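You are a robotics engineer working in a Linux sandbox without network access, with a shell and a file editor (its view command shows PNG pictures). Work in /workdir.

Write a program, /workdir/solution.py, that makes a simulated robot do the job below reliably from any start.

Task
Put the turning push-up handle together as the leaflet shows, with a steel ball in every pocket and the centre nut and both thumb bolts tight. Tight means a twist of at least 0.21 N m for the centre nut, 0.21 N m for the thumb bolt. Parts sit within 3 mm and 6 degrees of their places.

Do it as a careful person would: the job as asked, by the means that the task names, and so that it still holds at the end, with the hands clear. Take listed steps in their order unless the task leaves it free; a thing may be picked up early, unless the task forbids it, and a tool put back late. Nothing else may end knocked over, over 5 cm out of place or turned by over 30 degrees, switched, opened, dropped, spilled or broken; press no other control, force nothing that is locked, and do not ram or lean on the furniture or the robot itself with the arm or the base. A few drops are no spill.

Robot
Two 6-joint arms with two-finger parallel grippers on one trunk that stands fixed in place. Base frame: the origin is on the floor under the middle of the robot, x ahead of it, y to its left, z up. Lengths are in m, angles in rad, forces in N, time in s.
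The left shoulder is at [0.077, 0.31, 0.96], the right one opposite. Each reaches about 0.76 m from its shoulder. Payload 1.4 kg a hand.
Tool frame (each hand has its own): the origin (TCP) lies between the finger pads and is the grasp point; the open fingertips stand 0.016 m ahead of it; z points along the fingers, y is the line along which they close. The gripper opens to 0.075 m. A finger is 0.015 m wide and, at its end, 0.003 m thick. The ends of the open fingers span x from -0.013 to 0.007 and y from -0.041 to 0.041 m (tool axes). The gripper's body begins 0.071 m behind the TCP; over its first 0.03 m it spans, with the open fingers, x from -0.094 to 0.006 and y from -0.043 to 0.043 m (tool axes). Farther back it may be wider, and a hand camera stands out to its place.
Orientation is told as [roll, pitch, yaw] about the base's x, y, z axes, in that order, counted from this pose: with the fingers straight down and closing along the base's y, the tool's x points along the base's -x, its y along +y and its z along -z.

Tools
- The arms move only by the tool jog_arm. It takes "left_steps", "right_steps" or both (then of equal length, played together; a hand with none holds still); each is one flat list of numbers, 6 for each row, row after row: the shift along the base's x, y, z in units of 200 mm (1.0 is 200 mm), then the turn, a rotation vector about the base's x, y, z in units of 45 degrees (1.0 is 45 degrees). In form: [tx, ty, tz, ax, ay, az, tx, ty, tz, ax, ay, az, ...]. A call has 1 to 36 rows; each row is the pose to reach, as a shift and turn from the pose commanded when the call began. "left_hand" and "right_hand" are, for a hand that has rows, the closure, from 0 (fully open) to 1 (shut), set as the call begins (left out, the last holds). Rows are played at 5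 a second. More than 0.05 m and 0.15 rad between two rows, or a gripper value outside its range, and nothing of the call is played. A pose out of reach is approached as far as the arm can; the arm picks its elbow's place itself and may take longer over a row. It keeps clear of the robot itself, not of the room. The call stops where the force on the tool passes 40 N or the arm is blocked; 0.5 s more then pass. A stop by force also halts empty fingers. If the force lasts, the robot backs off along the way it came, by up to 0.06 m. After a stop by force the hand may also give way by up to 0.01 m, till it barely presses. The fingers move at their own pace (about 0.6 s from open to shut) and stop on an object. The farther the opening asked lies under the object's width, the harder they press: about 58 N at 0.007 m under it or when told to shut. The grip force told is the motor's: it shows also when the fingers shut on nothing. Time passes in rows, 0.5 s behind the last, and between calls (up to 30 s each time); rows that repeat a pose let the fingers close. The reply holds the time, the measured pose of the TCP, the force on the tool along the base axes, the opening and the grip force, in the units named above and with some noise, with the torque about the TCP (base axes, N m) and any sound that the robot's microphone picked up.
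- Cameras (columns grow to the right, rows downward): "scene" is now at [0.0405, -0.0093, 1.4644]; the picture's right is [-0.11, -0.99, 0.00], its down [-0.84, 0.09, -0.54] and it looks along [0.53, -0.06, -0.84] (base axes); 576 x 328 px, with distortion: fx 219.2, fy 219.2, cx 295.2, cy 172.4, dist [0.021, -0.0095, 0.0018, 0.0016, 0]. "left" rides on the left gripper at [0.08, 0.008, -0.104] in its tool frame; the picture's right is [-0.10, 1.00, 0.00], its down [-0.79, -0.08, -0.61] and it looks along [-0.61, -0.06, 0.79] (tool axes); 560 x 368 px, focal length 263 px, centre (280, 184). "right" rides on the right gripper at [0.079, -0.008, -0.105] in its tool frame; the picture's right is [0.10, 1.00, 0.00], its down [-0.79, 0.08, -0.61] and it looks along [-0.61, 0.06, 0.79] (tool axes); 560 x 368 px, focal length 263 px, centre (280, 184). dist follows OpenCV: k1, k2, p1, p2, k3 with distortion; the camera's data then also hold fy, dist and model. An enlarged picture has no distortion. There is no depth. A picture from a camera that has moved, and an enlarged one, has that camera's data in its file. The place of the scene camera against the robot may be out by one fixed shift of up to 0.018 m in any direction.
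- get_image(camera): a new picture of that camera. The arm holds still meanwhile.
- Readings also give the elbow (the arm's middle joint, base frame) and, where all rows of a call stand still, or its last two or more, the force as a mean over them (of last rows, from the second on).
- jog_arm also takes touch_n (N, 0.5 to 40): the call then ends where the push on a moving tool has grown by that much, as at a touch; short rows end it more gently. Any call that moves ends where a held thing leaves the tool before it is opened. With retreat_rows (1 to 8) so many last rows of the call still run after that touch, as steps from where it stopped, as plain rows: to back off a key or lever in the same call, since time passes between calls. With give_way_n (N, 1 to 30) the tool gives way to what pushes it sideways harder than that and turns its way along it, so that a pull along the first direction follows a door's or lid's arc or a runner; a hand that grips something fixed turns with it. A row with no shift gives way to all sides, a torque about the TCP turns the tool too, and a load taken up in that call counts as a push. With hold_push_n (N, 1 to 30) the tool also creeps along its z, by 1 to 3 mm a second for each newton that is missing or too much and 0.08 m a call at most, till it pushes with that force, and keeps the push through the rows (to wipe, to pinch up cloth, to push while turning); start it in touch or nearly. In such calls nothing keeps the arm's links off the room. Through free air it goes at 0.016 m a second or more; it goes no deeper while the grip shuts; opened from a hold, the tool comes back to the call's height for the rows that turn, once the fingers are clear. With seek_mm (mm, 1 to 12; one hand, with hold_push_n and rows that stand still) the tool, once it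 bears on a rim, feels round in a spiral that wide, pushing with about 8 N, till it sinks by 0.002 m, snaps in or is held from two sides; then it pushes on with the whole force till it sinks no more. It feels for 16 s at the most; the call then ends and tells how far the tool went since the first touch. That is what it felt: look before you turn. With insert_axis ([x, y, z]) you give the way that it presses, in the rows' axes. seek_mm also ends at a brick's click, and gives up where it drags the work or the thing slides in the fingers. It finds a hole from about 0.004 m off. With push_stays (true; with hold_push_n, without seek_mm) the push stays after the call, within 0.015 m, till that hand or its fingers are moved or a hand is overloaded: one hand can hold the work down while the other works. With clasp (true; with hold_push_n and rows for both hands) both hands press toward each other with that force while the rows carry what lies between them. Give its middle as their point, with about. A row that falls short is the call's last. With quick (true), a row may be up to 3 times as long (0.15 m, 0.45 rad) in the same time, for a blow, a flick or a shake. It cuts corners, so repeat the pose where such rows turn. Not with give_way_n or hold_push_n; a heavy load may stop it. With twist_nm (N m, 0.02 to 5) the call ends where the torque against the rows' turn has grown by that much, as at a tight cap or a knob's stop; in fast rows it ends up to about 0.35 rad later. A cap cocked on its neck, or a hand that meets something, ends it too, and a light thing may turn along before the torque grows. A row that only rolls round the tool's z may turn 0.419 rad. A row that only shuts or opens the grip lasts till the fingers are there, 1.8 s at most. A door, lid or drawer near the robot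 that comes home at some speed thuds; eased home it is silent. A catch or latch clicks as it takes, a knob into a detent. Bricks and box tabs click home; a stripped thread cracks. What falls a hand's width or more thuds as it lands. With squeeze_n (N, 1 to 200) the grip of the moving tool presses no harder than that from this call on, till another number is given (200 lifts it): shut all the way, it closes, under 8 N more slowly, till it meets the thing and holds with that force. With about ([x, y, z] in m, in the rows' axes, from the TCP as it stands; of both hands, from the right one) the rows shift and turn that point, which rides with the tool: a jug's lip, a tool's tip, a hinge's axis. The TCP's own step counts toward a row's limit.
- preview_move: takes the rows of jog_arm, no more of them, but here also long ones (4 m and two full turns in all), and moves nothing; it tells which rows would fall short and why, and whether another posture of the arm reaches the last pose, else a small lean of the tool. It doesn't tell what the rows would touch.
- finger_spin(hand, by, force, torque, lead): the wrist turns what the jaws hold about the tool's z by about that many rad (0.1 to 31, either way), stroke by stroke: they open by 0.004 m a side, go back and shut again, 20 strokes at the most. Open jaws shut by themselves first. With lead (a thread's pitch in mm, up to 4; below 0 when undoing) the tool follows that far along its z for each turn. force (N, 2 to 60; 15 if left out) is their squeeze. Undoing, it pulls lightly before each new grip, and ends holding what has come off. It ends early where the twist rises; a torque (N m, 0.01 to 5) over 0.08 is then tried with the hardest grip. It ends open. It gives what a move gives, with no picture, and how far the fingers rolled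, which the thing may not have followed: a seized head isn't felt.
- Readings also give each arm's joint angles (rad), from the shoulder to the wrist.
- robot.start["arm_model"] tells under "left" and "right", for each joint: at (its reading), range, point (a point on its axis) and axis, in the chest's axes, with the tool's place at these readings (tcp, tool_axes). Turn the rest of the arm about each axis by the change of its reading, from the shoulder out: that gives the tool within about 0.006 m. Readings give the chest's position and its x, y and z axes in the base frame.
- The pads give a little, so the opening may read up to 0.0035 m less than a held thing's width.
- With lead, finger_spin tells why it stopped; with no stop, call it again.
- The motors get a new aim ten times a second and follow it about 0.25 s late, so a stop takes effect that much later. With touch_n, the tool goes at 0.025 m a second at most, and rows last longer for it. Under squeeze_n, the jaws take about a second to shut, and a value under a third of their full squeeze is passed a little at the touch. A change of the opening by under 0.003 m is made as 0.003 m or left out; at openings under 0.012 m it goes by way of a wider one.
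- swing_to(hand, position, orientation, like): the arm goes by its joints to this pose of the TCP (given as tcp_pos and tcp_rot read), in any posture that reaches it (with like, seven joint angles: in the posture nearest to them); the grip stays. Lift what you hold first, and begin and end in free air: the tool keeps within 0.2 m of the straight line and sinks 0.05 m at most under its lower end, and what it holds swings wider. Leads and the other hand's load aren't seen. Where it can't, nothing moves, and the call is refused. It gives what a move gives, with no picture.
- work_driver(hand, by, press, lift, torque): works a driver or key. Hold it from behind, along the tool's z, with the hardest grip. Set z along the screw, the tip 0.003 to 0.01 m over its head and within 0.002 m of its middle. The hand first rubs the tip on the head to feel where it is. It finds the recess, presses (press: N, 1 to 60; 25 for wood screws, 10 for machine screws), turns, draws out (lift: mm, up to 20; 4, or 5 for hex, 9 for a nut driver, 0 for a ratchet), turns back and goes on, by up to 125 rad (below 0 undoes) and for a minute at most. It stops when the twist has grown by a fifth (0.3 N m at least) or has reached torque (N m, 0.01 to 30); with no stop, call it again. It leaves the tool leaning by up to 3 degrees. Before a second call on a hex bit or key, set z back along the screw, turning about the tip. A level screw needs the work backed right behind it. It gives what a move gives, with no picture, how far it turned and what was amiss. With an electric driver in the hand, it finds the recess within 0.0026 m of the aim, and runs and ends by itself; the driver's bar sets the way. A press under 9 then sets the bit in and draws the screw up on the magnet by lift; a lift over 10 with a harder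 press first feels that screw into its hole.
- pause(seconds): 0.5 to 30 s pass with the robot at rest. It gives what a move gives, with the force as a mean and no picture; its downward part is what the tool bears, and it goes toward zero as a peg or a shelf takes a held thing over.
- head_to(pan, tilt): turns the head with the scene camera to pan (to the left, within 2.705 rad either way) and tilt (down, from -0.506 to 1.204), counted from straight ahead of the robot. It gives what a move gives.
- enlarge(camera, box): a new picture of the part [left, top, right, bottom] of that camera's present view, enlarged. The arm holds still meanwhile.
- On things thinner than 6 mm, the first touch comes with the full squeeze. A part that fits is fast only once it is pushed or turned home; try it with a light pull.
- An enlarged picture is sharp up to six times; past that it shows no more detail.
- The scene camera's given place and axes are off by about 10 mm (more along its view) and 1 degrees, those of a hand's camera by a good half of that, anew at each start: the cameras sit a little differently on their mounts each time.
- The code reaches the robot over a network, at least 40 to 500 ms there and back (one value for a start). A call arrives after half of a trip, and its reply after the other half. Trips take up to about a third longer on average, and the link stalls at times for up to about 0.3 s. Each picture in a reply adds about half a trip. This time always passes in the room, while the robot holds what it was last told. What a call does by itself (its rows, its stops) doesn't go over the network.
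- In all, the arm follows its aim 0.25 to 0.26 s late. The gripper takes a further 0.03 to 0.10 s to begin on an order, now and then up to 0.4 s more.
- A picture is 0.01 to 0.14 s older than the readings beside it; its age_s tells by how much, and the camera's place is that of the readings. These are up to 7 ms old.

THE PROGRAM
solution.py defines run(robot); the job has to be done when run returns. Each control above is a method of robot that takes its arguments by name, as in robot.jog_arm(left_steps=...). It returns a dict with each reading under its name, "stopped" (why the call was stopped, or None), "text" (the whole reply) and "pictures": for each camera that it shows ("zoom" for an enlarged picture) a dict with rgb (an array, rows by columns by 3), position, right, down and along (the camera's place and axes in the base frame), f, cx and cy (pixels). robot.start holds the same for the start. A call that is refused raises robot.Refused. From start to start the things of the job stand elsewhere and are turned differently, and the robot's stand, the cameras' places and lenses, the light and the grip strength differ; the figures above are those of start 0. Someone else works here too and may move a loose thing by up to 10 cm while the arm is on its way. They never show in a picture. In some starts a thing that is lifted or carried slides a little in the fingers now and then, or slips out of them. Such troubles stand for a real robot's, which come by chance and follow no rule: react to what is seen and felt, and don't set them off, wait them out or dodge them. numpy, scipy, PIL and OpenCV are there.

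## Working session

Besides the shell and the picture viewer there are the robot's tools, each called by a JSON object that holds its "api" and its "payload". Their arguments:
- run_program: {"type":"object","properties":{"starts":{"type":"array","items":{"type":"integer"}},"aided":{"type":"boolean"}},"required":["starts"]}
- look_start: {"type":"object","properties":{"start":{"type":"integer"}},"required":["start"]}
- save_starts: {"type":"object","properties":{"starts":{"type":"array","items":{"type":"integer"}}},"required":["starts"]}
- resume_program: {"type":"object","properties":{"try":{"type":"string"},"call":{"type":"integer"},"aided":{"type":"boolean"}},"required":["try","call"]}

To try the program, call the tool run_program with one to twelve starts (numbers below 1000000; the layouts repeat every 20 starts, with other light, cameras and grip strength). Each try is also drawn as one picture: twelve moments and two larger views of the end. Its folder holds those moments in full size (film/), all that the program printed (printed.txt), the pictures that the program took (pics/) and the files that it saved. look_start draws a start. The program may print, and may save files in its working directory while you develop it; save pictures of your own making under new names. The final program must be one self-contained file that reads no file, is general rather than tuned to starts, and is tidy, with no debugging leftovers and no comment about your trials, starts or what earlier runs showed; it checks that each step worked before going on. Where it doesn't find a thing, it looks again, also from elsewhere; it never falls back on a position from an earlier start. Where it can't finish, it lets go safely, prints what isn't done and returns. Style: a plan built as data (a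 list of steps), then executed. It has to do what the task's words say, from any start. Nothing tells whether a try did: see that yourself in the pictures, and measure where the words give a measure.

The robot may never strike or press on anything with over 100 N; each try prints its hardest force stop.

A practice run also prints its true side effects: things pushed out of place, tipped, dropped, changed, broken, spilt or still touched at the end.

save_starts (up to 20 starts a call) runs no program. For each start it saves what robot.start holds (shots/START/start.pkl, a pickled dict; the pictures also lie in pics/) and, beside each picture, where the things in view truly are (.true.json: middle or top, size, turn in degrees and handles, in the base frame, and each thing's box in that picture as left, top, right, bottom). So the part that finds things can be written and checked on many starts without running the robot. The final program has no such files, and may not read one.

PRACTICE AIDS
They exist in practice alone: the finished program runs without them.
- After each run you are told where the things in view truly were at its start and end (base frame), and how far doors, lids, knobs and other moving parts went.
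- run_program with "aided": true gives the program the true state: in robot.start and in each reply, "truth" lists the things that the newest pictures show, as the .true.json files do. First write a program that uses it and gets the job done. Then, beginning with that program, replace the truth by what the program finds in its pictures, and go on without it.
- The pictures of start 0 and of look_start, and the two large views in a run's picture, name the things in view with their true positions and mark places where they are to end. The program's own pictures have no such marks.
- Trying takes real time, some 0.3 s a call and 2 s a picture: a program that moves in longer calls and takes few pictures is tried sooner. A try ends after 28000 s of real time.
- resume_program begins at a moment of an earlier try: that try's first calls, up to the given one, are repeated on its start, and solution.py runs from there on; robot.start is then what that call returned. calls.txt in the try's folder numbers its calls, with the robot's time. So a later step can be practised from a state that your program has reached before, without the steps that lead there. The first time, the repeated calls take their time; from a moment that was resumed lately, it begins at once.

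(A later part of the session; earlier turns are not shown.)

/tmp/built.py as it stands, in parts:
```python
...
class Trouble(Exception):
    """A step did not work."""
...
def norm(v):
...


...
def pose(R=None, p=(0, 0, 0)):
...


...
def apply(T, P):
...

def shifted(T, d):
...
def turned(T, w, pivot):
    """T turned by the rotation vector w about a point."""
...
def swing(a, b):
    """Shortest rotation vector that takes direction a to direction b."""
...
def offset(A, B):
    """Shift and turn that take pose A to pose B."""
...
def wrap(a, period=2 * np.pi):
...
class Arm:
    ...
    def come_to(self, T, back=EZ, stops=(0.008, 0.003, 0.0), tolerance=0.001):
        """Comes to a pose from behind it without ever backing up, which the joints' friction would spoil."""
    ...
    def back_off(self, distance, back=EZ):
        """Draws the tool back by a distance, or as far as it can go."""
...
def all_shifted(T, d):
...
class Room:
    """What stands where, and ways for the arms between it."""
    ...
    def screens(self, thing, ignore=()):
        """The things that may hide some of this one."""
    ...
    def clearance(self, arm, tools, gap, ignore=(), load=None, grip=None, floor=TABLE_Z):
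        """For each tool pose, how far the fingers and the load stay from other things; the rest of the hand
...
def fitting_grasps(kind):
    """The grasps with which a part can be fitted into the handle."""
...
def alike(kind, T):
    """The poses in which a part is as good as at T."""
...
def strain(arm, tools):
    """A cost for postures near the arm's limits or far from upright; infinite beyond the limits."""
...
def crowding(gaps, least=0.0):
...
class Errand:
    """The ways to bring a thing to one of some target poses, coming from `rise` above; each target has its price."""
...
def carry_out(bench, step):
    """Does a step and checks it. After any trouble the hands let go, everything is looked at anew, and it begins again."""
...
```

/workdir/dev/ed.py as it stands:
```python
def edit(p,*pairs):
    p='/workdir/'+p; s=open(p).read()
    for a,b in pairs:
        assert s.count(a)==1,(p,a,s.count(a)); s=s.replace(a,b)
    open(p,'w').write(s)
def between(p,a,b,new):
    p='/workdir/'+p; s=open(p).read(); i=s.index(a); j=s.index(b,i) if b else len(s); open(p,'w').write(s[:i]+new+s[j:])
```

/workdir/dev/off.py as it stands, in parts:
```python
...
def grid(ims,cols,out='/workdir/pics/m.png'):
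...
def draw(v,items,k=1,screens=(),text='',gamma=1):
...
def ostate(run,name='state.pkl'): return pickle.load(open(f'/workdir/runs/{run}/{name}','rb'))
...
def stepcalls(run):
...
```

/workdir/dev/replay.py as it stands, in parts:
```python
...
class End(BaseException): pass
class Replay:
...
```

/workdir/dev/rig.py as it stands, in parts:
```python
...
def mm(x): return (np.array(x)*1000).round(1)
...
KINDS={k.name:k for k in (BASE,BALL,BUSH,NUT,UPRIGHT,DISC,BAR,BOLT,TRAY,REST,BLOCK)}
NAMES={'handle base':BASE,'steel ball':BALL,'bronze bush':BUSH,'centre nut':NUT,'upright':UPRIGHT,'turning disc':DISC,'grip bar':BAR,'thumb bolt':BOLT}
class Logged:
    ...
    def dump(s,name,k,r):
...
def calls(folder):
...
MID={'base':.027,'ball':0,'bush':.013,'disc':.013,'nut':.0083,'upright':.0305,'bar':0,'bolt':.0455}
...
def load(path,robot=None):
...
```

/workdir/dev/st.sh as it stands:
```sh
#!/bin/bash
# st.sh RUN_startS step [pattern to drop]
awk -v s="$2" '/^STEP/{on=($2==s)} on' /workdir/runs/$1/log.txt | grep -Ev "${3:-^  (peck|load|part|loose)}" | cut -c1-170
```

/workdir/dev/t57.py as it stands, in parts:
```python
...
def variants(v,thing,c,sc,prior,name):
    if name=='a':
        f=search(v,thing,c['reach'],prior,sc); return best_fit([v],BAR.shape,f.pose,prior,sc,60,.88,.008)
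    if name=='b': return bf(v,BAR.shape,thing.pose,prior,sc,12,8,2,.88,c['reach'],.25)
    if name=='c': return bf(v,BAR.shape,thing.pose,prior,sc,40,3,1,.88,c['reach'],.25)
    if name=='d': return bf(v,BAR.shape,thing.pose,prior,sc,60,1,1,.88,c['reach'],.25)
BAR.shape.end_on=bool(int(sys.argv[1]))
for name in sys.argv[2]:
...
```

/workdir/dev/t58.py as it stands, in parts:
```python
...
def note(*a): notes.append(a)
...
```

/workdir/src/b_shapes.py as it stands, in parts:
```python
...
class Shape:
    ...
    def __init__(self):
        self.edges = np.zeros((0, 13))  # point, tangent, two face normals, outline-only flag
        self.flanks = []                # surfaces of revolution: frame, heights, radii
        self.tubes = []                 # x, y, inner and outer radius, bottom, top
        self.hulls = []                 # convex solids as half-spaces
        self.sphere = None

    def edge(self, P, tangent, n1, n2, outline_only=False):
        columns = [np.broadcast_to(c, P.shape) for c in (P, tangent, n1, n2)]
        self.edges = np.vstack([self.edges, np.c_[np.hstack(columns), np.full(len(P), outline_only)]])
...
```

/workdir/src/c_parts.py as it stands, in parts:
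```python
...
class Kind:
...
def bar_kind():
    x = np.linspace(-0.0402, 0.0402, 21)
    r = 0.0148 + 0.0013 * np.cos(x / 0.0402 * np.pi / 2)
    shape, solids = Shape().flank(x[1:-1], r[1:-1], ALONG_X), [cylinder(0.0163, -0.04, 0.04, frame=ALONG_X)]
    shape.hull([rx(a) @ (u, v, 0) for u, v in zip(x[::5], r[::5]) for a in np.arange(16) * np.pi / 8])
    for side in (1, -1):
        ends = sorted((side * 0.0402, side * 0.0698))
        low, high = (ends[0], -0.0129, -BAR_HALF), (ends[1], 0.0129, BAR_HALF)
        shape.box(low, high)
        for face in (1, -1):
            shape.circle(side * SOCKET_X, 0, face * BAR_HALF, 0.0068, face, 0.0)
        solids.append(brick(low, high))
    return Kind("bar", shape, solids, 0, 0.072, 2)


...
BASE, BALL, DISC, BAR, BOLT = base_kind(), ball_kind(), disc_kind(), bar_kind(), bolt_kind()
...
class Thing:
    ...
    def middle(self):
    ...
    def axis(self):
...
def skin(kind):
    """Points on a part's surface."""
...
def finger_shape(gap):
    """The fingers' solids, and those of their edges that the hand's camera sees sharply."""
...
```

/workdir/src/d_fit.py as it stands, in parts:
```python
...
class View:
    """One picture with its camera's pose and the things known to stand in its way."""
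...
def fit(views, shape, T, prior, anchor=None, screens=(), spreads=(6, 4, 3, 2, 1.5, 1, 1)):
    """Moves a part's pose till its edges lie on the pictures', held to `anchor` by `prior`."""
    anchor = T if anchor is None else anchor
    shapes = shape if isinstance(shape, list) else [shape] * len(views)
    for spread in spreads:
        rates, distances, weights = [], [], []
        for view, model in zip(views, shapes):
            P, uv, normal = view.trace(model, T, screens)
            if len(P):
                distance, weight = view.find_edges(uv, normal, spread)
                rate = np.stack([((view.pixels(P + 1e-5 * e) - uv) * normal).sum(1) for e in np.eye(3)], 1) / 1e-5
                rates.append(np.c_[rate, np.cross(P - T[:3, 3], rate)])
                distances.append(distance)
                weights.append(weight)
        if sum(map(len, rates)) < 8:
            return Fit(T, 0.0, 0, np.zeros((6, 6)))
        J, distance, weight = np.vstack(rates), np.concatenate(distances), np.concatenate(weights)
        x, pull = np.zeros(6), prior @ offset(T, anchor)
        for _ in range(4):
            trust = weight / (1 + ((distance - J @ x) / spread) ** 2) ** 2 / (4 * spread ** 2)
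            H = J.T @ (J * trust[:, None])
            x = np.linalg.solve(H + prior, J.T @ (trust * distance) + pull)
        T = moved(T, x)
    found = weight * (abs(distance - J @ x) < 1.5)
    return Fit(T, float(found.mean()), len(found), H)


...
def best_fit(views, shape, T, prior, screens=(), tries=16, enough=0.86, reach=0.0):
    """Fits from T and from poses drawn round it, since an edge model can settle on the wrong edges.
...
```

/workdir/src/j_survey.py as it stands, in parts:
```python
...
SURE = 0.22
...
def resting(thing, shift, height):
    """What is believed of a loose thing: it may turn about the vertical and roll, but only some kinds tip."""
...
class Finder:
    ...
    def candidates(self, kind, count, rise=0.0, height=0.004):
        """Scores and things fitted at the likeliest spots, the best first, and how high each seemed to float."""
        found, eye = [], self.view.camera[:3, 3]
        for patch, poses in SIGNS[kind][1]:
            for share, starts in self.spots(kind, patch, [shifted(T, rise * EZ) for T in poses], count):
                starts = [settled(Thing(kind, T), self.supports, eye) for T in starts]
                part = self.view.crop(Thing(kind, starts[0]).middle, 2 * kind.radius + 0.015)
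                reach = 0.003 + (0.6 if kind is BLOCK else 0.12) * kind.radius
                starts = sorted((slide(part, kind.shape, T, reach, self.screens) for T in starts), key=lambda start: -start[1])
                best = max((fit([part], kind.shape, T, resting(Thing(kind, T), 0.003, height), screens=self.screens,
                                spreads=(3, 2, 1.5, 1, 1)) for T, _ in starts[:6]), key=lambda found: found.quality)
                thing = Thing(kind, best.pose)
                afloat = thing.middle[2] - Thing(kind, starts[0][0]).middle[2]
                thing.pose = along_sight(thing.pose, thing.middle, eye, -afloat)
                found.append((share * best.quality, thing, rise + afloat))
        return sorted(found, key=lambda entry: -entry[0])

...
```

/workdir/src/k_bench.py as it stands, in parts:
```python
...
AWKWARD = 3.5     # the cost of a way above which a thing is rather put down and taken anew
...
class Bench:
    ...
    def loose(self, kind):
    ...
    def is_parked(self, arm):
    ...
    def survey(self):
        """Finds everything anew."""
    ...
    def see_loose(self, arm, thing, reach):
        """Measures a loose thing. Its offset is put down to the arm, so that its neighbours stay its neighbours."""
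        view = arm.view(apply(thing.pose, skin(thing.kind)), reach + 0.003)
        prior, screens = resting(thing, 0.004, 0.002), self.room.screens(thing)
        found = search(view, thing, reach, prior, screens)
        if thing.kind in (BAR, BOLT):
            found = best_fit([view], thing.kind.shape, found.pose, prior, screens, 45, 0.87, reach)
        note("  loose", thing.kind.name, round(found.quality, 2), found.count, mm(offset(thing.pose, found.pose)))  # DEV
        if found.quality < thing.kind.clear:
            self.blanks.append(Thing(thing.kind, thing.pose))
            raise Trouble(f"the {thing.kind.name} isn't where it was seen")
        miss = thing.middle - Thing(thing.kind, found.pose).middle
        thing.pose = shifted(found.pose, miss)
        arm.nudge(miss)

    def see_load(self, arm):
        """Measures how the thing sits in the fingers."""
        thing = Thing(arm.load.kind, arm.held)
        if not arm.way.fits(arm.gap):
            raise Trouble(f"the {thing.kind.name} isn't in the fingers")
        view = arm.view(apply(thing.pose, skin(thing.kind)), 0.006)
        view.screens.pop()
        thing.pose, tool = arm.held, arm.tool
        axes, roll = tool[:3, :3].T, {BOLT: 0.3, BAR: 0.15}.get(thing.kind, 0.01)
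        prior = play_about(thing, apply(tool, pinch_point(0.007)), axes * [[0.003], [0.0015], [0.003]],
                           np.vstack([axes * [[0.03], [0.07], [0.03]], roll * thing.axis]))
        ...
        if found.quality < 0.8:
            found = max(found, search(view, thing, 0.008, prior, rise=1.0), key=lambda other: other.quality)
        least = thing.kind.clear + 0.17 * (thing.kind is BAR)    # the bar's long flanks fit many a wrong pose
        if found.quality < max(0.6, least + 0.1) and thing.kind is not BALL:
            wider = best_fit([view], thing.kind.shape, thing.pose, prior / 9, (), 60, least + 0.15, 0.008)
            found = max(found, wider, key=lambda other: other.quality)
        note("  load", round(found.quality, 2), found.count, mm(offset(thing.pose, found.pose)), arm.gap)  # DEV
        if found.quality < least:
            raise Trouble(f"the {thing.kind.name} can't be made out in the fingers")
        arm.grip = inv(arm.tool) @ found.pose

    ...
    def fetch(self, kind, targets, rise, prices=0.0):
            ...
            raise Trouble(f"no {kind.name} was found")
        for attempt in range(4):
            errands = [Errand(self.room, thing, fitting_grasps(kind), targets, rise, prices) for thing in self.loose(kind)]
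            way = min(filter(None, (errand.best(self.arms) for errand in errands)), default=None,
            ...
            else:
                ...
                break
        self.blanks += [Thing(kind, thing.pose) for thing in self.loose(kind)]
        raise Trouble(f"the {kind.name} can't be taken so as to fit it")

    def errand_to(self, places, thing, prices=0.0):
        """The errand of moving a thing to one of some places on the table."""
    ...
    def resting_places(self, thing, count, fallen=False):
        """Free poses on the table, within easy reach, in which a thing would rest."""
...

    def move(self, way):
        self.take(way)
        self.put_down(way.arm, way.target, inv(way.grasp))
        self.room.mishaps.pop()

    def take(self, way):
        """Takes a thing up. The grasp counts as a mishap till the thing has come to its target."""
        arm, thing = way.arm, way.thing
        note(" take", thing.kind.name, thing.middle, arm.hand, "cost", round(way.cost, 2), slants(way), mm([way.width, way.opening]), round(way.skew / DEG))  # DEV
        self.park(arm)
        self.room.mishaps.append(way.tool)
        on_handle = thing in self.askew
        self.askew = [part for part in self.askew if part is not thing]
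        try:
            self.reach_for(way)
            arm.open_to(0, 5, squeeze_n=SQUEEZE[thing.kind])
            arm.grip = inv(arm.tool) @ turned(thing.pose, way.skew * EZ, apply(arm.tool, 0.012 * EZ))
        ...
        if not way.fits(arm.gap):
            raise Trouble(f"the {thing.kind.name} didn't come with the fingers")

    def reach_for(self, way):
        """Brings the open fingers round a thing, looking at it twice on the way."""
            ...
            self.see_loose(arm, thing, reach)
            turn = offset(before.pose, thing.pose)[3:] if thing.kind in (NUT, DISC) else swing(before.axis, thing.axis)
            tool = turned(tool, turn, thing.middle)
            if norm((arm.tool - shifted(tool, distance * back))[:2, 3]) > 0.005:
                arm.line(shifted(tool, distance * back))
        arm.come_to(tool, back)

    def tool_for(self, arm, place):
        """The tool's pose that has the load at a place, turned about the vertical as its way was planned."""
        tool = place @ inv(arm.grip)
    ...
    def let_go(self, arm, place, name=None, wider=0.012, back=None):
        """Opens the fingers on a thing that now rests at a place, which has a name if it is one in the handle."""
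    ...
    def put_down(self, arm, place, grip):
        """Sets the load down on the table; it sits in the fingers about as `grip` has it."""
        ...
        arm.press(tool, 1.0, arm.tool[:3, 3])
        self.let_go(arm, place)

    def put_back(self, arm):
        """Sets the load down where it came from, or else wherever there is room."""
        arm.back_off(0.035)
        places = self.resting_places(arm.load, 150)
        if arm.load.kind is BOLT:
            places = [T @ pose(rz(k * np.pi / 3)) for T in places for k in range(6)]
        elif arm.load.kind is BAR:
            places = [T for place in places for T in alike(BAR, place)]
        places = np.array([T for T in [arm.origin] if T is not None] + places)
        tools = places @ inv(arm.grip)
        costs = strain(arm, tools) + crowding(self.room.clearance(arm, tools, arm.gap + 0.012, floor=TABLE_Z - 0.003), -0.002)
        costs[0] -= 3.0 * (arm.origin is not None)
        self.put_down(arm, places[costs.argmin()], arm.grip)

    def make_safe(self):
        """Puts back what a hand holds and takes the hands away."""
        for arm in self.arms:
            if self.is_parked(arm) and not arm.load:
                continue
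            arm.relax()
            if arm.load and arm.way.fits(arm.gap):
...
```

```bash
cd /workdir; export OMP_NUM_THREADS=1; cat > /tmp/e6.py <<'E'
exec(open('/workdir/dev/ed.py').read())
edit('src/b_shapes.py',("""        self.sphere = None

""","""        self.sphere = None
        self.end_on = False             # whether it is often seen so foreshortened that its edge points bunch up

"""))
edit('src/c_parts.py',("""    return Kind("bar", shape, solids, 0, 0.072, 2)""","""    shape.end_on = True
    return Kind("bar", shape, solids, 0, 0.072, 2, 0.55)"""))
edit('src/d_fit.py',("rates, distances, weights = [], [], []","rates, distances, weights, lengths = [], [], [], []"),
("""                weights.append(weight)
""","""                weights.append(weight)
                lengths.append(np.linalg.norm(uv - np.roll(uv, 1, 0), axis=1).clip(0.1, 10) ** model.end_on)
"""),
("float(found.mean())","float(np.average(found, weights=np.concatenate(lengths)))"))
edit('src/k_bench.py',("""        least = thing.kind.clear + 0.17 * (thing.kind is BAR)    # the bar's long flanks fit many a wrong pose
        if found.quality < max(0.6, least + 0.1) and thing.kind is not BALL:
            wider = best_fit([view], thing.kind.shape, thing.pose, prior / 9, (), 60, least + 0.15, 0.008)
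""","""        if found.quality < 0.68 and thing.kind is not BALL:
            wider = best_fit([view], thing.kind.shape, thing.pose, prior / 9, (), 60, 0.75, 0.008)
"""),("if found.quality < least:","if found.quality < thing.kind.clear:"))
E
python /tmp/e6.py; sed -i 's/BAR.shape.end_on=bool(int(sys.argv\[1\]))//; s/return best_fit(\[v\],BAR.shape,f.pose,prior,sc,60,.88,.008)/return best_fit([v],BAR.shape,f.pose,prior,sc,45,.87,c["reach"])/' dev/t57.py; (python dev/t57.py 0 a > /tmp/o0;python dev/t58.py bar051 >> /tmp/o0) & python dev/t58.py bar056; wait; cat /tmp/o0; for k in upright nut bush disc; do echo -n "$k: "; cat runs/056_start*/log.txt | awk -v k=$k '/ take /{c=$2} /^  load/{if(c==k)print $2}' | sort -n | head -12 | tr '\n' ' '; echo; done
```

```text
loose 8/594:0.34 11/686:0.70 14/640:0.67 18/637:0.43 18/659:0.47 18/684:0.14 18/711:0.17 18/736:0.10 18/765:0.27 18/794:0.16 20
load 0/669:0.78 0/672:0.78 0/724:0.79 0/728:0.79 0/739:0.79 7/674:0.78 7/743:0.77 7/753:0.78 7/792:0.79 7/823:0.79 7/830:0.77 7/878:0.77 7/899:0.79 7/906:0.79 7/909:0.76 7/934:0.79 7/950:0.79 7/954:0.78 7/964:0.79 7/971:0.77 7/1021:0.78 7/1025:0.78 15/721:0.76 15/747:0.73 15/761:0.48 15/770:0.65 15/787:0.62 15/791:0.73 15/795:0.61 19/702:0.78 48
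0 a 70 0 [] 10
loose 8/686:0.74 11/681:0.79 5
load 4/661:0.79 5/615:0.79 5/618:0.79 5/630:0.76 5/640:0.77 5/656:0.76 11
upright: 0.74 0.76 0.78 0.8 0.8 0.8 0.8 0.81 0.81 0.81 0.81 0.82 
nut: 0.66 0.72 0.77 0.78 0.79 0.8 0.8 0.8 0.8 0.81 0.81 0.81 
bush: 0.81 0.82 0.83 0.83 0.83 0.84 0.84 0.85 0.85 0.85 0.86 0.86 
disc: 0.75 0.78 0.8 0.81 0.82 0.83 0.83 0.83 0.84 0.84 0.84 0.86 
```

```bash
cd /workdir; export OMP_NUM_THREADS=1; cat > dev/t59.py <<'E'
exec(open('/workdir/dev/off.py').read())
import io,contextlib
st=ostate('013_start10')
def offline_survey(run):
    global head_picture
    b=object.__new__(Bench); b.robot=None; b.room=Room(); b.head_error=None; b.handle={}; b.blanks=[]; b.askew=[]; b.unchecked=None; b.arms=[]; b.park=lambda *a:0; b.turns={}
    head_picture=lambda r: View(pickle.load(open(f'/workdir/runs/{run}/map.pkl','rb'))); os.chdir('/tmp'); o=io.StringIO()
    with contextlib.redirect_stdout(o): b.survey()
    C=calls(run); tr={}
    for n,k,r in C[:17]:
        for t in r.get('truth') or []: tr[t['name'],tuple(t['centre'])]=t
    ds=[]
    for t in b.room.things:
        c=[np.array(k[1]) for k in tr if NAMES.get(k[0]) is t.kind]
        if c: ds.append((t,min((x-apply(t.pose,MID[t.kind.name]*EZ) for x in c),key=lambda d:norm(d[:2]))))
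    P=np.array([np.r_[t.middle[:2],1] for t,d in ds]); D=np.array([d for t,d in ds]); w=norm(D-np.median(D,0),axis=1)<.015 if False else np.linalg.norm(D-np.median(D,0),axis=1)<.015
    R=D-P@np.linalg.lstsq(P[w],D[w],rcond=None)[0]
    bar=b.loose(BAR)[0].pose if b.loose(BAR) else np.eye(4)
    print(run,o.getvalue().split('weak')[1].strip()[:-8],[(t.kind.name,mm(r).round().tolist()) for (t,d),r in zip(ds,R) if norm(r)>.004],'bar roll',round(np.degrees(wrap(np.arctan2(bar[2,1],bar[2,2]),np.pi))),'tip',round(np.degrees(bar[2,0]),1),flush=True)
for run in sys.argv[1:]: offline_survey(run)
E
python dev/t59.py 056_start{0,2,7,8,11,12,14,15,16,17,18,19} > /tmp/o0 2>&1 & python dev/t59.py 051_start{1,2,3,4,5,6,8,9,10,11,13}; wait; cat /tmp/o0
```

```text
051_start1 {} missing [] [('disc', [-2.0, 4.0, -0.0]), ('ball', [2.0, -4.0, 0.0]), ('ball', [2.0, -4.0, -0.0])] bar roll -2 tip -1.0
051_start2 {'ball': 0.39} missing [] [] bar roll -9 tip 3.7
051_start3 {'ball': 0.29} missing [] [] bar roll -2 tip -1.4
051_start4 {} missing [] [] bar roll -47 tip 0.9
051_start5 {'bolt': 0.35} missing [] [] bar roll -2 tip -0.9
051_start6 {} missing [] [] bar roll 0 tip 0.3
051_start8 {} missing [] [] bar roll 29 tip 2.1
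051_start9 {'ball': 0.29} missing [] [('ball', [1.0, 4.0, 0.0])] bar roll -2 tip -1.3
051_start10 {} missing [] [('bolt', [2.0, 4.0, 0.0])] bar roll -2 tip -0.2
051_start11 {} missing [] [] bar roll -1 tip -0.6
051_start13 {} missing [] [('bolt', [-4.0, 2.0, 5.0]), ('ball', [3.0, 3.0, -0.0])] bar roll -2 tip -0.0
056_start0 {} missing [] [('ball', [2.0, 4.0, 0.0])] bar roll 1 tip 0.7
056_start2 {} missing [] [] bar roll -9 tip 3.6
056_start7 {} missing [] [] bar roll -1 tip 0.2
056_start8 {} missing [] [] bar roll 29 tip 2.1
056_start11 {} missing [] [('bush', [3.0, 3.0, 0.0])] bar roll -1 tip -0.6
056_start12 {} missing [] [] bar roll 2 tip 0.5
056_start14 {} missing [] [('bar', [5.0, -2.0, -1.0]), ('bolt', [-4.0, 1.0, 5.0])] bar roll 0 tip -0.3
056_start15 {} missing [] [] bar roll 0 tip 0.2
056_start16 {'upright': 0.38} missing [] [] bar roll 0 tip -0.2
056_start17 {} missing [] [('ball', [2.0, 4.0, 0.0])] bar roll -3 tip -0.0
056_start18 {} missing [] [] bar roll -1 tip -0.0
056_start19 {} missing [] [] bar roll -2 tip 0.1
```

```bash
cd /workdir; export OMP_NUM_THREADS=1; cat > /tmp/e7.py <<'E'
exec(open('/workdir/dev/ed.py').read())
edit('src/j_survey.py',("""                thing = Thing(kind, best.pose)
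                afloat""","""                if kind is BAR and share * best.quality > SURE:
                    prior = resting(Thing(kind, best.pose), 0.003, height)
                    best = best_fit([part], kind.shape, best.pose, prior, self.screens, 30, 0.85, 0.005)
                thing = Thing(kind, best.pose)
                afloat"""))
between('src/k_bench.py',"        for attempt in range(4):\n            errands","        self.blanks += [Thing(kind, thing.pose) for thing in self.loose(kind)]",
"""        limit = AWKWARD
        for _ in range(5):
            errands = [Errand(self.room, thing, fitting_grasps(kind), targets, rise, prices) for thing in self.loose(kind)]
            way = min(filter(None, (errand.best(self.arms) for errand in errands)), default=None,
                      key=lambda way: way.cost + 0.3 * self.is_parked(way.arm))
            detour = None if way and way.cost < limit else self.detour(errands, way.cost if way else np.inf)
            if not way and not detour and kind in (BUSH, UPRIGHT):
                detour = self.detour([self.errand_to(self.resting_places(thing, 60), thing) for thing in self.loose(kind)
                                      if thing.axis[2] < 0.5], np.inf, fallen=True)
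            if not way and not detour:
                break
            if detour:
                limit = 2 * AWKWARD if self.move(detour) else limit
            elif self.take(way):
                return way.arm
""")
between('src/k_bench.py',"    def move(self, way):","        note(\" take\"",
"""    def move(self, way):
        \"\"\"Moves a thing on the table; tells whether it lay as the way has it.\"\"\"
        if not self.take(way):
            return False
        self.put_down(way.arm, way.target, inv(way.grasp))
        self.room.mishaps.pop()
        return True

    def take(self, way):
        \"\"\"Takes a thing up, unless it turns out to lie otherwise than the way has it.
        The grasp counts as a mishap till the thing has come to its target.\"\"\"
        arm, thing = way.arm, way.thing
""")
edit('src/k_bench.py',("""            self.reach_for(way)
""","""            if not self.reach_for(way):
                self.room.mishaps.pop()
                return False
"""),
("""            raise Trouble(f"the {thing.kind.name} didn't come with the fingers")
""","""            raise Trouble(f"the {thing.kind.name} didn't come with the fingers")
        return True
"""),
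("""looking at it twice on the way.\"\"\"""","""looking at it twice on the way, unless it has rolled.\"\"\""""),
("""            turn = offset(before.pose, thing.pose)[3:] if thing.kind in (NUT, DISC) else swing(before.axis, thing.axis)
            tool = turned(tool, turn, thing.middle)
""","""            turn = offset(before.pose, thing.pose)[3:]
            if thing.kind is BAR and distance == first and abs(wrap(turn @ thing.axis, np.pi)) > 13 * DEG:
                return False
            tool = turned(tool, turn if thing.kind in (NUT, DISC) else swing(before.axis, thing.axis), thing.middle)
"""),
("""        arm.come_to(tool, back)

""","""        arm.come_to(tool, back)
        return True

"""),
("""        self.let_go(arm, place)

""","""        self.let_go(arm, tool @ arm.grip)

"""))
between('src/k_bench.py',"    def put_back(self, arm):","    def make_safe",
'''    def put_back(self, arm):
        """Sets the load down where it came from, or else wherever there is room, at the worst in any way up."""
        with contextlib.suppress(Trouble):
            arm.back_off(0.035)
        kind, places = arm.load.kind, self.resting_places(arm.load, 150)
        anyhow = [pose(R, Thing(kind, T).middle) @ arm.grip for R, T in zip(self.room.chance.choice(LOOKING_TURNS, 150), places)]
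        anyhow = [shifted(T, (TABLE_Z - apply(T, skin(kind))[:, 2].min()) * EZ) for T in anyhow]
        if kind is BOLT:
            places = [T @ pose(rz(k * np.pi / 3)) for T in places for k in range(6)]
        elif kind is BAR:
            places = [T @ pose(rx(k * np.pi / 10)) for place in places[:50] for T in alike(BAR, place)[:2] for k in range(20)]
        choices = [(T, -3.0) for T in [arm.origin] if T is not None] + [(T, 0.0) for T in places] + [(T, 10.0) for T in anyhow]
        places, costs = map(np.array, zip(*choices))
        tools = places @ inv(arm.grip)
        costs += np.maximum(strain(arm, tools), strain(arm, all_shifted(tools, 0.025 * EZ)))
        free = np.flatnonzero(np.isfinite(costs))
        costs[free] += crowding(self.room.clearance(arm, tools[free], arm.gap + 0.012, floor=TABLE_Z - 0.003), -0.002)
        self.put_down(arm, places[costs.argmin()], arm.grip)

''')
E
python /tmp/e7.py; python dev/t59.py 056_start{8,14,18} > /tmp/o0 2>&1 & python dev/t59.py 051_start{4,10,8}; wait; cat /tmp/o0; bash dev/st.sh 056_start7 17 'peck' | cut -c1-120 | head -90
```

```text
051_start4 {} missing [] [] bar roll -46 tip 2.7
051_start10 {} missing [] [('bolt', [2.0, 4.0, 0.0])] bar roll -2 tip -0.2
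051_start8 {} missing [] [] bar roll 3 tip 1.8
056_start8 {} missing [] [] bar roll 3 tip 1.8
056_start14 {} missing [] [('bolt', [-3.0, 0.0, 5.0])] bar roll 1 tip 5.8
056_start18 {} missing [] [] bar roll -1 tip -0.6
STEP 17 put the bar on the uprights @call 658 t=1475
 take bar [ 0.606 -0.149  0.756] right cost 1.66 [40, 40] [32.5 46.5] 0
  loose bar 0.95 276 [  1.1  -2.4   1.6 -18.6   4.4  -1. ]
  loose bar 0.93 272 [ 1.  -2.2 -0.1 -1.   0.1 -3.6]
  load 0.89 336 [  0.9   0.3   0.3 -27.    0.9   0.5] 0.0319
  load 0.85 336 [ 0.   0.  -0.   1.5  0.7 -0.1] 0.0319
  part disc 0.99 98 [ 0.2  1.9 -0.5 -0.8  1.3  2.7]
  LOOK bar at [-2.  -4.1 32.7] err fwd/side/up [-2.3 -0.4  0.4] sight 62 tilt 0.5
  pair 0.6 299 [ 2.3 -0.8 -1.2  0.4 -0.4  2. ]
  load 0.85 340 [-0.1  0.  -0.   0.5  0.5  0.3] 0.0322
  load 0.87 339 [ 0.   0.   0.   0.1  1.2 -0. ] 0.0322
  load 0.85 338 [-0.1 -0.1  0.5  3.7 -0.1  2.3] 0.0322
  bar [-0.9 -1.7  6.8] 0.0
  load 0.84 335 [ 0.  -0.  -0.   1.   0.7 -0. ] 0.0319
  pair 0.61 311 [-0.1  0.1  0.   0.6 -1.4 -0.6]
  load 0.87 339 [-0.   0.1  0.   2.   0.2  0.2] 0.0322
  load 0.86 337 [-0.  -0.   0.  -3.   3.4  0.3] 0.0322
  load 0.84 342 [-0.1 -0.   0.5  5.7 -5.4  2.7] 0.0324
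  load 0.87 342 [-0.  -0.   0.3 -3.9 12.1  1.1] 0.0324
  bar [0.3 1.7 6.9] 0.0
  load 0.85 335 [ 0.  -0.  -0.  -2.5 -4.1  0.2] 0.0319
  pair 0.57 318 [ 0.6  0.4 -0.2  0.9 -1.8  1.2]
  load 0.86 341 [-0.   0.   0.   0.9 -0.9 -0.2] 0.0324
  load 0.84 341 [-0.   0.   0.   0.5  1.3  0.1] 0.0324
  load 0.85 342 [-0.  -0.   0.6  6.  -5.4  1.5] 0.0324
  bar [-2.5  0.1  7.2] 0.0
  load 0.87 337 [ 0.  -0.   0.   1.9  0.1 -0. ] 0.0319
  pair 0.57 320 [-0.6 -0.3  0.2  0.8 -1.5 -0.5]
  load 0.85 343 [-0.   0.1 -0.  -3.4 -0.6  0.1] 0.0324
  load 0.86 342 [-0.  -0.   0.  -0.4  6.9 -0. ] 0.0324
  load 0.86 340 [-0.  -0.   0.1 -2.  -0.1  0.5] 0.0324
  load 0.84 341 [-0.  -0.   0.   4.  -1.6  0.1] 0.0324
  load 0.86 339 [-0.1 -0.   0.4 -3.6  1.8  0.7] 0.0324
  load 0.86 340 [ 0.   0.   0.2  2.2 -1.1  0.1] 0.0324
  bar [-1.5 -0.7  6.8] 0.0
  load 0.86 336 [ 0.  -0.1  0.   0.8  3.8 -0. ] 0.0319
  pair 0.57 302 [ 0.5  0.4 -0.2  0.5 -0.9  0.1]
  load 0.85 339 [-0.   0.  -0.  -0.3 -0.4 -0.2] 0.0324
  load 0.86 340 [-0.   0.   0.  -0.1 -0.9  0.1] 0.0324
  load 0.88 339 [-0.  -0.   0.5  0.4 -1.4 -0.8] 0.0324
  load 0.87 340 [-0.  -0.   0.1 -0.9  0.9  0.2] 0.0324
  load 0.84 340 [ 0.  -0.   0.1  5.2 -4.7 -0.2] 0.0324
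  bar [-2.1 -1.3  7.4] 0.0
  load 0.85 332 [ 0.  -0.   0.  -1.3  3.8 -0.1] 0.0317
put the bar on the uprights: the bar doesn't go onto the uprights
  load 0.88 332 [-0.   0.  -0.  -0.5  0.3 -0.1] 0.0317
  survey base [0.424 0.118 0.752] weak {} missing [] built 12
 take bar [ 0.606 -0.149  0.756] right cost 2.55 [22, 28] [32.5 46.5] 0
  loose bar 0.77 228 [ -5.5   3.4   1.  -53.5  44.   10.8]
  loose bar 0.66 272 [ 1.2 -1.1 -1.1 14.8 -5.9 -2. ]
  load 0.88 304 [ 4.3 -4.4  1.2  9.1 58.1 11.4] 0.0319
  load 0.89 308 [-0.3 -0.2  0.3 35.1 12.1  3.7] 0.0319
  part disc 0.92 192 [-1.   2.1 -0.2  2.1 -1.1  5.9]
  LOOK bar at [-0.7 -6.  31.9] err fwd/side/up [-0.2 -1.  -0.4] sight 52 tilt 1.6
  pair 0.71 268 [-0.4 -0.7  0.4  0.3  0.7  1.5]
  load 0.89 315 [-0.   0.   0.1  0.4  0.2  0.2] 0.0324
  load 0.85 308 [ -0.   -0.1   0.1 -21.3  48.8  15.2] 0.0324
  load 0.86 322 [ -0.    0.4  -0.8 -59.7 -63.9 -12.9] 0.0324
  bar [ 0.4 -0.7 -1. ] 0.1
  part disc 0.94 261 [ 1.2 -0.2 -0.4  3.1 -1.9 -3.1]
  part bar 0.95 275 [-0.8  0.3 -0.1 -0.4 -1.7  2.4]
  CHECK bar 0.95 0.8
  TRUTH base[0,0,27] bush[-1,0,25] disc[-1,0,41] bar[-2,1,108] upright[-55,-13,75] upright[52,14,75] nut[0,0,46]
```

```bash
cd /workdir; export OMP_NUM_THREADS=1; grep -H "  pair" runs/051_start*/log.txt runs/056_start*/log.txt | awk '{split($1,a,"/"); printf "%s:%s ", substr(a[2],2,2) "/" substr(a[2],10), $3}'; cat > dev/t60.py <<'E'
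a0=__import__('sys').argv; a0[0]='x'
exec(open('/workdir/dev/replay.py').read())
os.chdir('/tmp'); out=[]
obf=best_fit
def best_fit(views,shape,T,prior,screens=(),**k):
    f=obf(views,shape,T,prior,screens,**k)
    if shape is UPRIGHT_PAIR:
        out.append(dict(run=run,n=R.n,views=[(dict(rgb=v.rgb,f=v.f,cx=v.centre[0]+.5,cy=v.centre[1]+.5,**dict(zip(('right','down','along','position'),v.camera[:3].T))),v.screens[0][1],v.screens[1][1]) for v in views],gap=[a.gap for a in b.arms if a.load][0],T=T,found=f.pose,q=f.quality,truth=R.truth,disc=b.handle['disc'].pose,others=[(t.kind.name,t.pose) for t in b.room.things if t.pose is not None and t.kind is not UPRIGHT]))
        if len([o for o in out if o['run']==run])>=2: raise End()
    return f
for s in sys.argv[3:]:
    run=f'{sys.argv[1]}_start{s}'; step=int(sys.argv[2]); R=Replay(run,stepcalls(run)[step]); b=load(f'/workdir/runs/{run}/step{step}.pkl',R)
    try:
        with contextlib.redirect_stdout(io.StringIO()): carry_out(b,PLAN[step])
    except End: pass
pickle.dump(out,open(f'/workdir/dev/pair{sys.argv[1]}.pkl','wb'))
E
SRC=/workdir/snap/31161344 python dev/t60.py 056 17 0 2 7 11 12 14 16 17 19 & SRC=/workdir/snap/31063940 python dev/t60.py 051 16 1 2 3 4 5 6 9 10 11 13; wait; cat > dev/t61.py <<'E'
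exec(open('/workdir/dev/off.py').read())
PC=pickle.load(open('/workdir/dev/pair056.pkl','rb'))+pickle.load(open('/workdir/dev/pair051.pkl','rb'))
def pviews(c): return [View(p,None,[(finger_shape(c['gap'])[1],tool),(BAR.shape,held)]) for p,tool,held in c['views']]
def pscreens(c):
    r=Room(); r.things=[Thing(KINDS[k],T) for k,T in c['others']]; return r.screens(Thing(Kind("u",UPRIGHT_PAIR,[],.03,.07,2),c['T']))
if 't61' in sys.argv[0]:
  ims=[]
  for c in sorted(PC,key=lambda c:c['q'])[:6]:
    if len(ims)<6: ims+=[draw(v,[(UPRIGHT_PAIR,c['found'])],screens=pscreens(c),text=f"{c['run']} {c['n']} {c['q']:.2f}") for v in pviews(c)]
  grid(ims,2)
E
python dev/t61.py
```

```text
51/1:0.75 51/10:0.51 51/11:0.82 51/13:0.72 51/2:0.8 51/3:0.59 51/4:0.85 51/5:0.62 51/6:0.91 51/8:0.89 51/8:0.87 51/8:0.9 51/9:0.69 56/0:0.82 56/0:0.75 56/11:0.67 56/11:0.73 56/12:0.72 56/14:0.91 56/15:0.53 56/16:0.82 56/17:0.66 56/19:0.62 56/2:0.7 56/7:0.6 56/7:0.61 56/7:0.57 56/7:0.57 56/7:0.57 56/7:0.71 
```

View /workdir/pics/m.png

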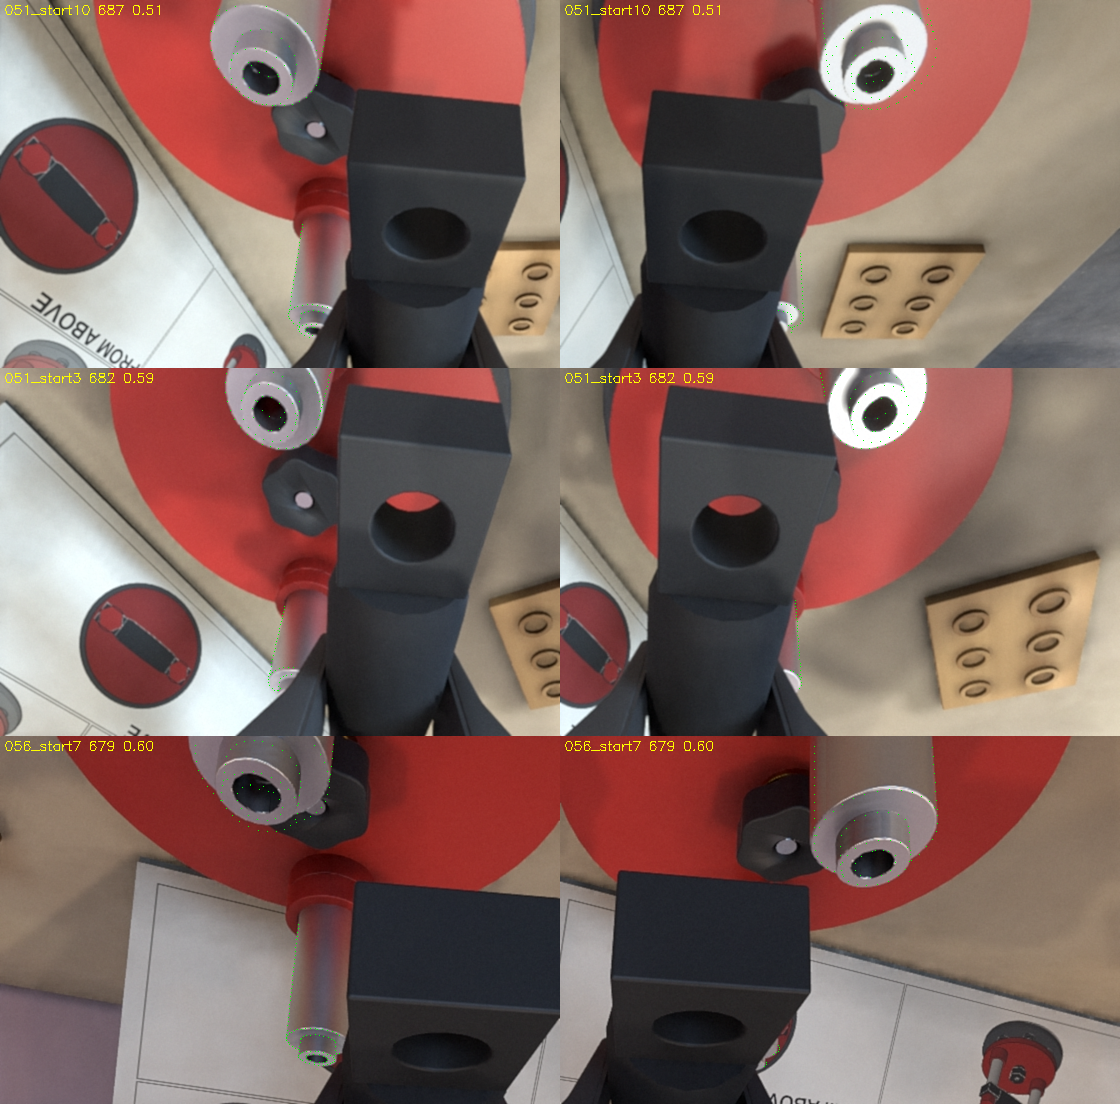

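```bash
cd /workdir; cat src/i_feel.py; python dev/tr.py 056_start7 679 830 bar upright | cut -c1-150 | head -30; bash dev/st.sh 056_start7 17 'xxx' | grep -m26 "peck a" | awk '{$1="";$2="";print}' | tr -d '\n'
```

```text
# ---------------------------------------------------------------- finding a hole by touch

PECK_DEPTH = 0.006
PECK_GRID = np.stack(np.meshgrid(*[np.arange(-48, 49) * 1e-4] * 2, indexing="ij"), -1)


class Feeler:
    """Brings a held part into a close fit. At the tool pose `level` it just touches at `point`."""

    def __init__(self, arm, level, point):
        self.arm, self.level, self.point = arm, level, point
        if (arm.tool - level)[2, 3] < 0.016:
            arm.line(shifted(level, 0.018 * EZ), 0.005)
        arm.come_to(shifted(level, 0.003 * EZ), stops=(0.018, 0.008, 0.003, 0.0), tolerance=0.0007)
        self.lag, self.bias, self.rise, self.touching, self.misses = arm.lag(), np.zeros(3), 0.009, False, []
        give = apply(arm.at(arm.bearing(level, -EZ, point)) @ inv(level), point) - point
        self.stiffness, self.slant = -1 / give[2], give / -give[2] * (1, 1, 0)

    def aim(self, shift, force=0.0, pivot=None):
        T = shifted(self.level, shift + self.bias)
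        if pivot is not None:
            side = unit(np.cross(EZ, self.point - pivot))
            T = turned(shifted(T, -(shift @ side) * side), shift @ side / norm(self.point - pivot) * EZ, pivot)
        return self.arm.bearing(T, -force * EZ, self.point) + self.lag

    def landing(self):
        """Where the part came down, and how far it has sunk."""
        shift = apply(self.arm.tool @ inv(self.level), self.point) - self.point
        return shift + min(shift[2], 0) * self.slant

    def likeliest(self, spread):
        """Where the fit is likeliest to be, after the misses so far."""
        odds = (1 + (PECK_GRID ** 2).sum(-1) / spread ** 2) ** -2.5
        for age, miss in enumerate(self.misses[::-1]):
            odds *= 1 - 0.75 * 0.97 ** age * np.exp(-(((PECK_GRID - miss[:2]) ** 2).sum(-1) / 0.00055 ** 2) ** 2)
        return np.r_[PECK_GRID.reshape(-1, 2)[ndimage.gaussian_filter(odds, 4).argmax()], 0]

    def pecks(self, count, pivot=None, spread=0.0016):
        """Sets the part down lightly again and again, each time where it is likeliest to go in, and yields how far
        it sank. With a pivot, the part is swung about that."""
        arm, self.misses = self.arm, []
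        aside = 0.003 * unit(np.cross(EZ, shoulder(arm.hand) - self.point))
        for _ in range(count):
            wanted = self.likeliest(spread)
            if self.touching:
                start, top = arm.tool[2, 3], wanted + self.rise * EZ
                arm.play([self.aim(wanted, 0, pivot)] + [self.aim(top + aside)] * 2 + [self.aim(top, 0, pivot)])
                self.rise = np.clip(self.rise + 0.5 * (0.0028 - arm.tool[2, 3] + start), 0.003, 0.018)
            arm.play([self.aim(wanted + height * EZ, 0, pivot) for height in (0.003, 0.0015, 0)]
                     + [self.aim(wanted, share * PECK_DEPTH * self.stiffness, pivot) for share in (0.3, 0.6, 1, 1)])
            self.touching, landed = True, self.landing()
            self.bias[:2] = np.clip(self.bias + 0.4 * (wanted - landed), -0.004, 0.004)[:2]
            self.misses.append(landed)
            yield -landed[2]

    def push_on(self, depth):
        """Lets the part sink farther by so much, if it will."""
        self.arm.follow(spaced(self.arm.goal, shifted(self.arm.goal, -depth * EZ), 0.0015))

    def expect(self, level, point):
        """Takes another pose for the touch."""
        before = self.landing()
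        self.level, self.point = level, point
        self.misses = [miss + self.landing() - before for miss in self.misses]
679 enl r   bar[  2. -31. 134.]t2 upright[-54. -13.  75.]t0 upright[53. 14. 75.]t0
680 jog r [413.4 111.8 876.1] 0.0319 bar[ -2.   0. 135.]t1 upright[-54. -13.  75.]t0 upright[53. 14. 75.]t0
681 jog r [417.6 112.8 869.1] 0.0319 bar[  0.   3. 128.]t0 upright[-54. -13.  75.]t0 upright[53. 14. 75.]t0
682 jog r [418.5 113.6 861.2] 0.0319 bar[  1.   3. 120.]t0 upright[-54. -13.  75.]t0 upright[53. 14. 75.]t0
683 jog r [418.4 112.5 858.6] 0.0319 bar[  1.   2. 118.]t0 upright[-54. -13.  75.]t0 upright[53. 14. 75.]t0
684 jog r [418.3 112.1 857.5] 0.0322 bar[  1.   2. 117.]t0 upright[-54. -13.  75.]t0 upright[53. 14. 75.]t0
685 enl r   bar[  1.   2. 117.]t0 upright[-54. -13.  75.]t0 upright[53. 14. 75.]t0
686 jog r [415.  109.6 861.8] 0.0322 bar[ -1.  -1. 120.]t2 upright[-54. -13.  75.]t0 upright[53. 14. 75.]t0
687 jog r [418.6 114.1 862. ] 0.0322 bar[  2.   3. 121.]t0 upright[-54. -13.  75.]t0 upright[53. 14. 75.]t0
688 jog r [418.4 112.6 857.2] 0.0322 bar[  1.   2. 116.]t0 upright[-54. -13.  75.]t0 upright[53. 14. 75.]t0
689 jog r [417.9 112.7 855.7] 0.0322 bar[  1.   2. 115.]t0 upright[-54. -13.  75.]t0 upright[53. 14. 75.]t0
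690 jog r [418.3 113.1 854.4] 0.0322 bar[  1.   2. 114.]t0 upright[-54. -13.  75.]t0 upright[53. 14. 75.]t0
691 enl r   bar[  1.   2. 114.]t0 upright[-54. -13.  75.]t0 upright[53. 14. 75.]t0
692 jog r [417.6 112.2 859.3] 0.0322 bar[  2.   0. 118.]t1 upright[-54. -13.  75.]t0 upright[53. 14. 75.]t0
693 jog r [419.4 111.5 854. ] 0.0322 bar[  1.   1. 114.]t0 upright[-55. -13.  75.]t0 upright[52. 14. 75.]t0
694 jog r [417.6 111.8 857.2] 0.0322 bar[  1.   0. 116.]t1 upright[-55. -13.  75.]t0 upright[52. 14. 75.]t0
695 jog r [418.9 111.8 854.4] 0.0322 bar[  1.   1. 114.]t0 upright[-55. -13.  75.]t0 upright[52. 14. 75.]t0
696 jog r [417.9 111.8 856.3] 0.0322 bar[  1.   0. 115.]t0 upright[-55. -13.  75.]t0 upright[52. 14. 75.]t0
697 jog r [418.5 112.  854.4] 0.0322 bar[  1.   1. 114.]t0 upright[-55. -13.  75.]t0 upright[52. 14. 75.]t0
698 jog r [418.5 113.9 858.9] 0.0322 bar[  2.   2. 118.]t0 upright[-55. -13.  75.]t0 upright[51. 14. 75.]t0
699 jog r [419.7 112.2 854.5] 0.0322 bar[  2.   2. 114.]t0 upright[-55. -13.  75.]t0 upright[52. 15. 75.]t0
700 jog r [417.9 113.  857.8] 0.0322 bar[  1.   1. 116.]t0 upright[-55. -13.  75.]t0 upright[51. 14. 75.]t0
701 jog r [418.9 112.4 854.4] 0.0322 bar[  2.   1. 114.]t0 upright[-55. -13.  75.]t0 upright[51. 14. 75.]t0
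702 jog r [417.1 111.8 857. ] 0.0322 bar[  1.   0. 116.]t1 upright[-55. -13.  75.]t0 upright[52. 14. 75.]t0
703 jog r [418.6 112.4 854.1] 0.0322 bar[  1.   1. 114.]t0 upright[-55. -13.  75.]t0 upright[52. 14. 75.]t0
704 jog r [417.7 112.2 859.6] 0.0322 bar[  1.   1. 119.]t1 upright[-55. -13.  75.]t0 upright[51. 14. 75.]t0
705 jog r [417.6 112.  854.4] 0.0322 bar[  1.   1. 114.]t0 upright[-55. -13.  75.]t0 upright[51. 15. 75.]t0
706 jog r [417.5 113.4 858.9] 0.0322 bar[  1.   1. 118.]t0 upright[-55. -13.  75.]t0 upright[51. 15. 75.]t0
707 jog r [416.9 112.1 854.4] 0.0322 bar[  0.   1. 114.]t0 upright[-55. -13.  75.]t0 upright[51. 15. 75.]t0
708 jog r [417.7 112.7 856.6] 0.0322 bar[  0.   1. 115.]t0 upright[-55. -13.  75.]t0 upright[51. 14. 75.]t0
  [-0.2 0.3 1.7]  [ 1.1 -1.2 -0.5]  [ 0.4 -1.1 -0.1]  [ 0. -0.9 -0.1]  [ 1.2 -0.7 0. ]  [ 0.4 -0.5 -0. ]  [ 0.2 -0.3 -0.4]  [-0.9 -0.9 -0.1]  [-1.6 -0.7 -0.2]  [-0.8 0. -0.1]  [-0.1 0.8 -0.1]  [-0.4 2. 0.3]  [1.6 0.9 0.2]  [ 0.7 0.6 -0.3]  [ 0.4 -0.3 -0.3]  [ 0.1 -0.3 -0.3]  [-1. 0.1 -0. ]  [-0.8 1.3 -0.7]  [-0. 0.4 -0.1]  [ 0.4 -0.9 -0. ]  [ 0.2 0.3 -0.4]  [-0.2 0.2 -0.3]  [ 0.9 -0.2 -0.3]  [-0.4 -0.7 -0.3]  [0.6 0.7 1.7]  [ 0.5 -0.5 -0.4]
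```

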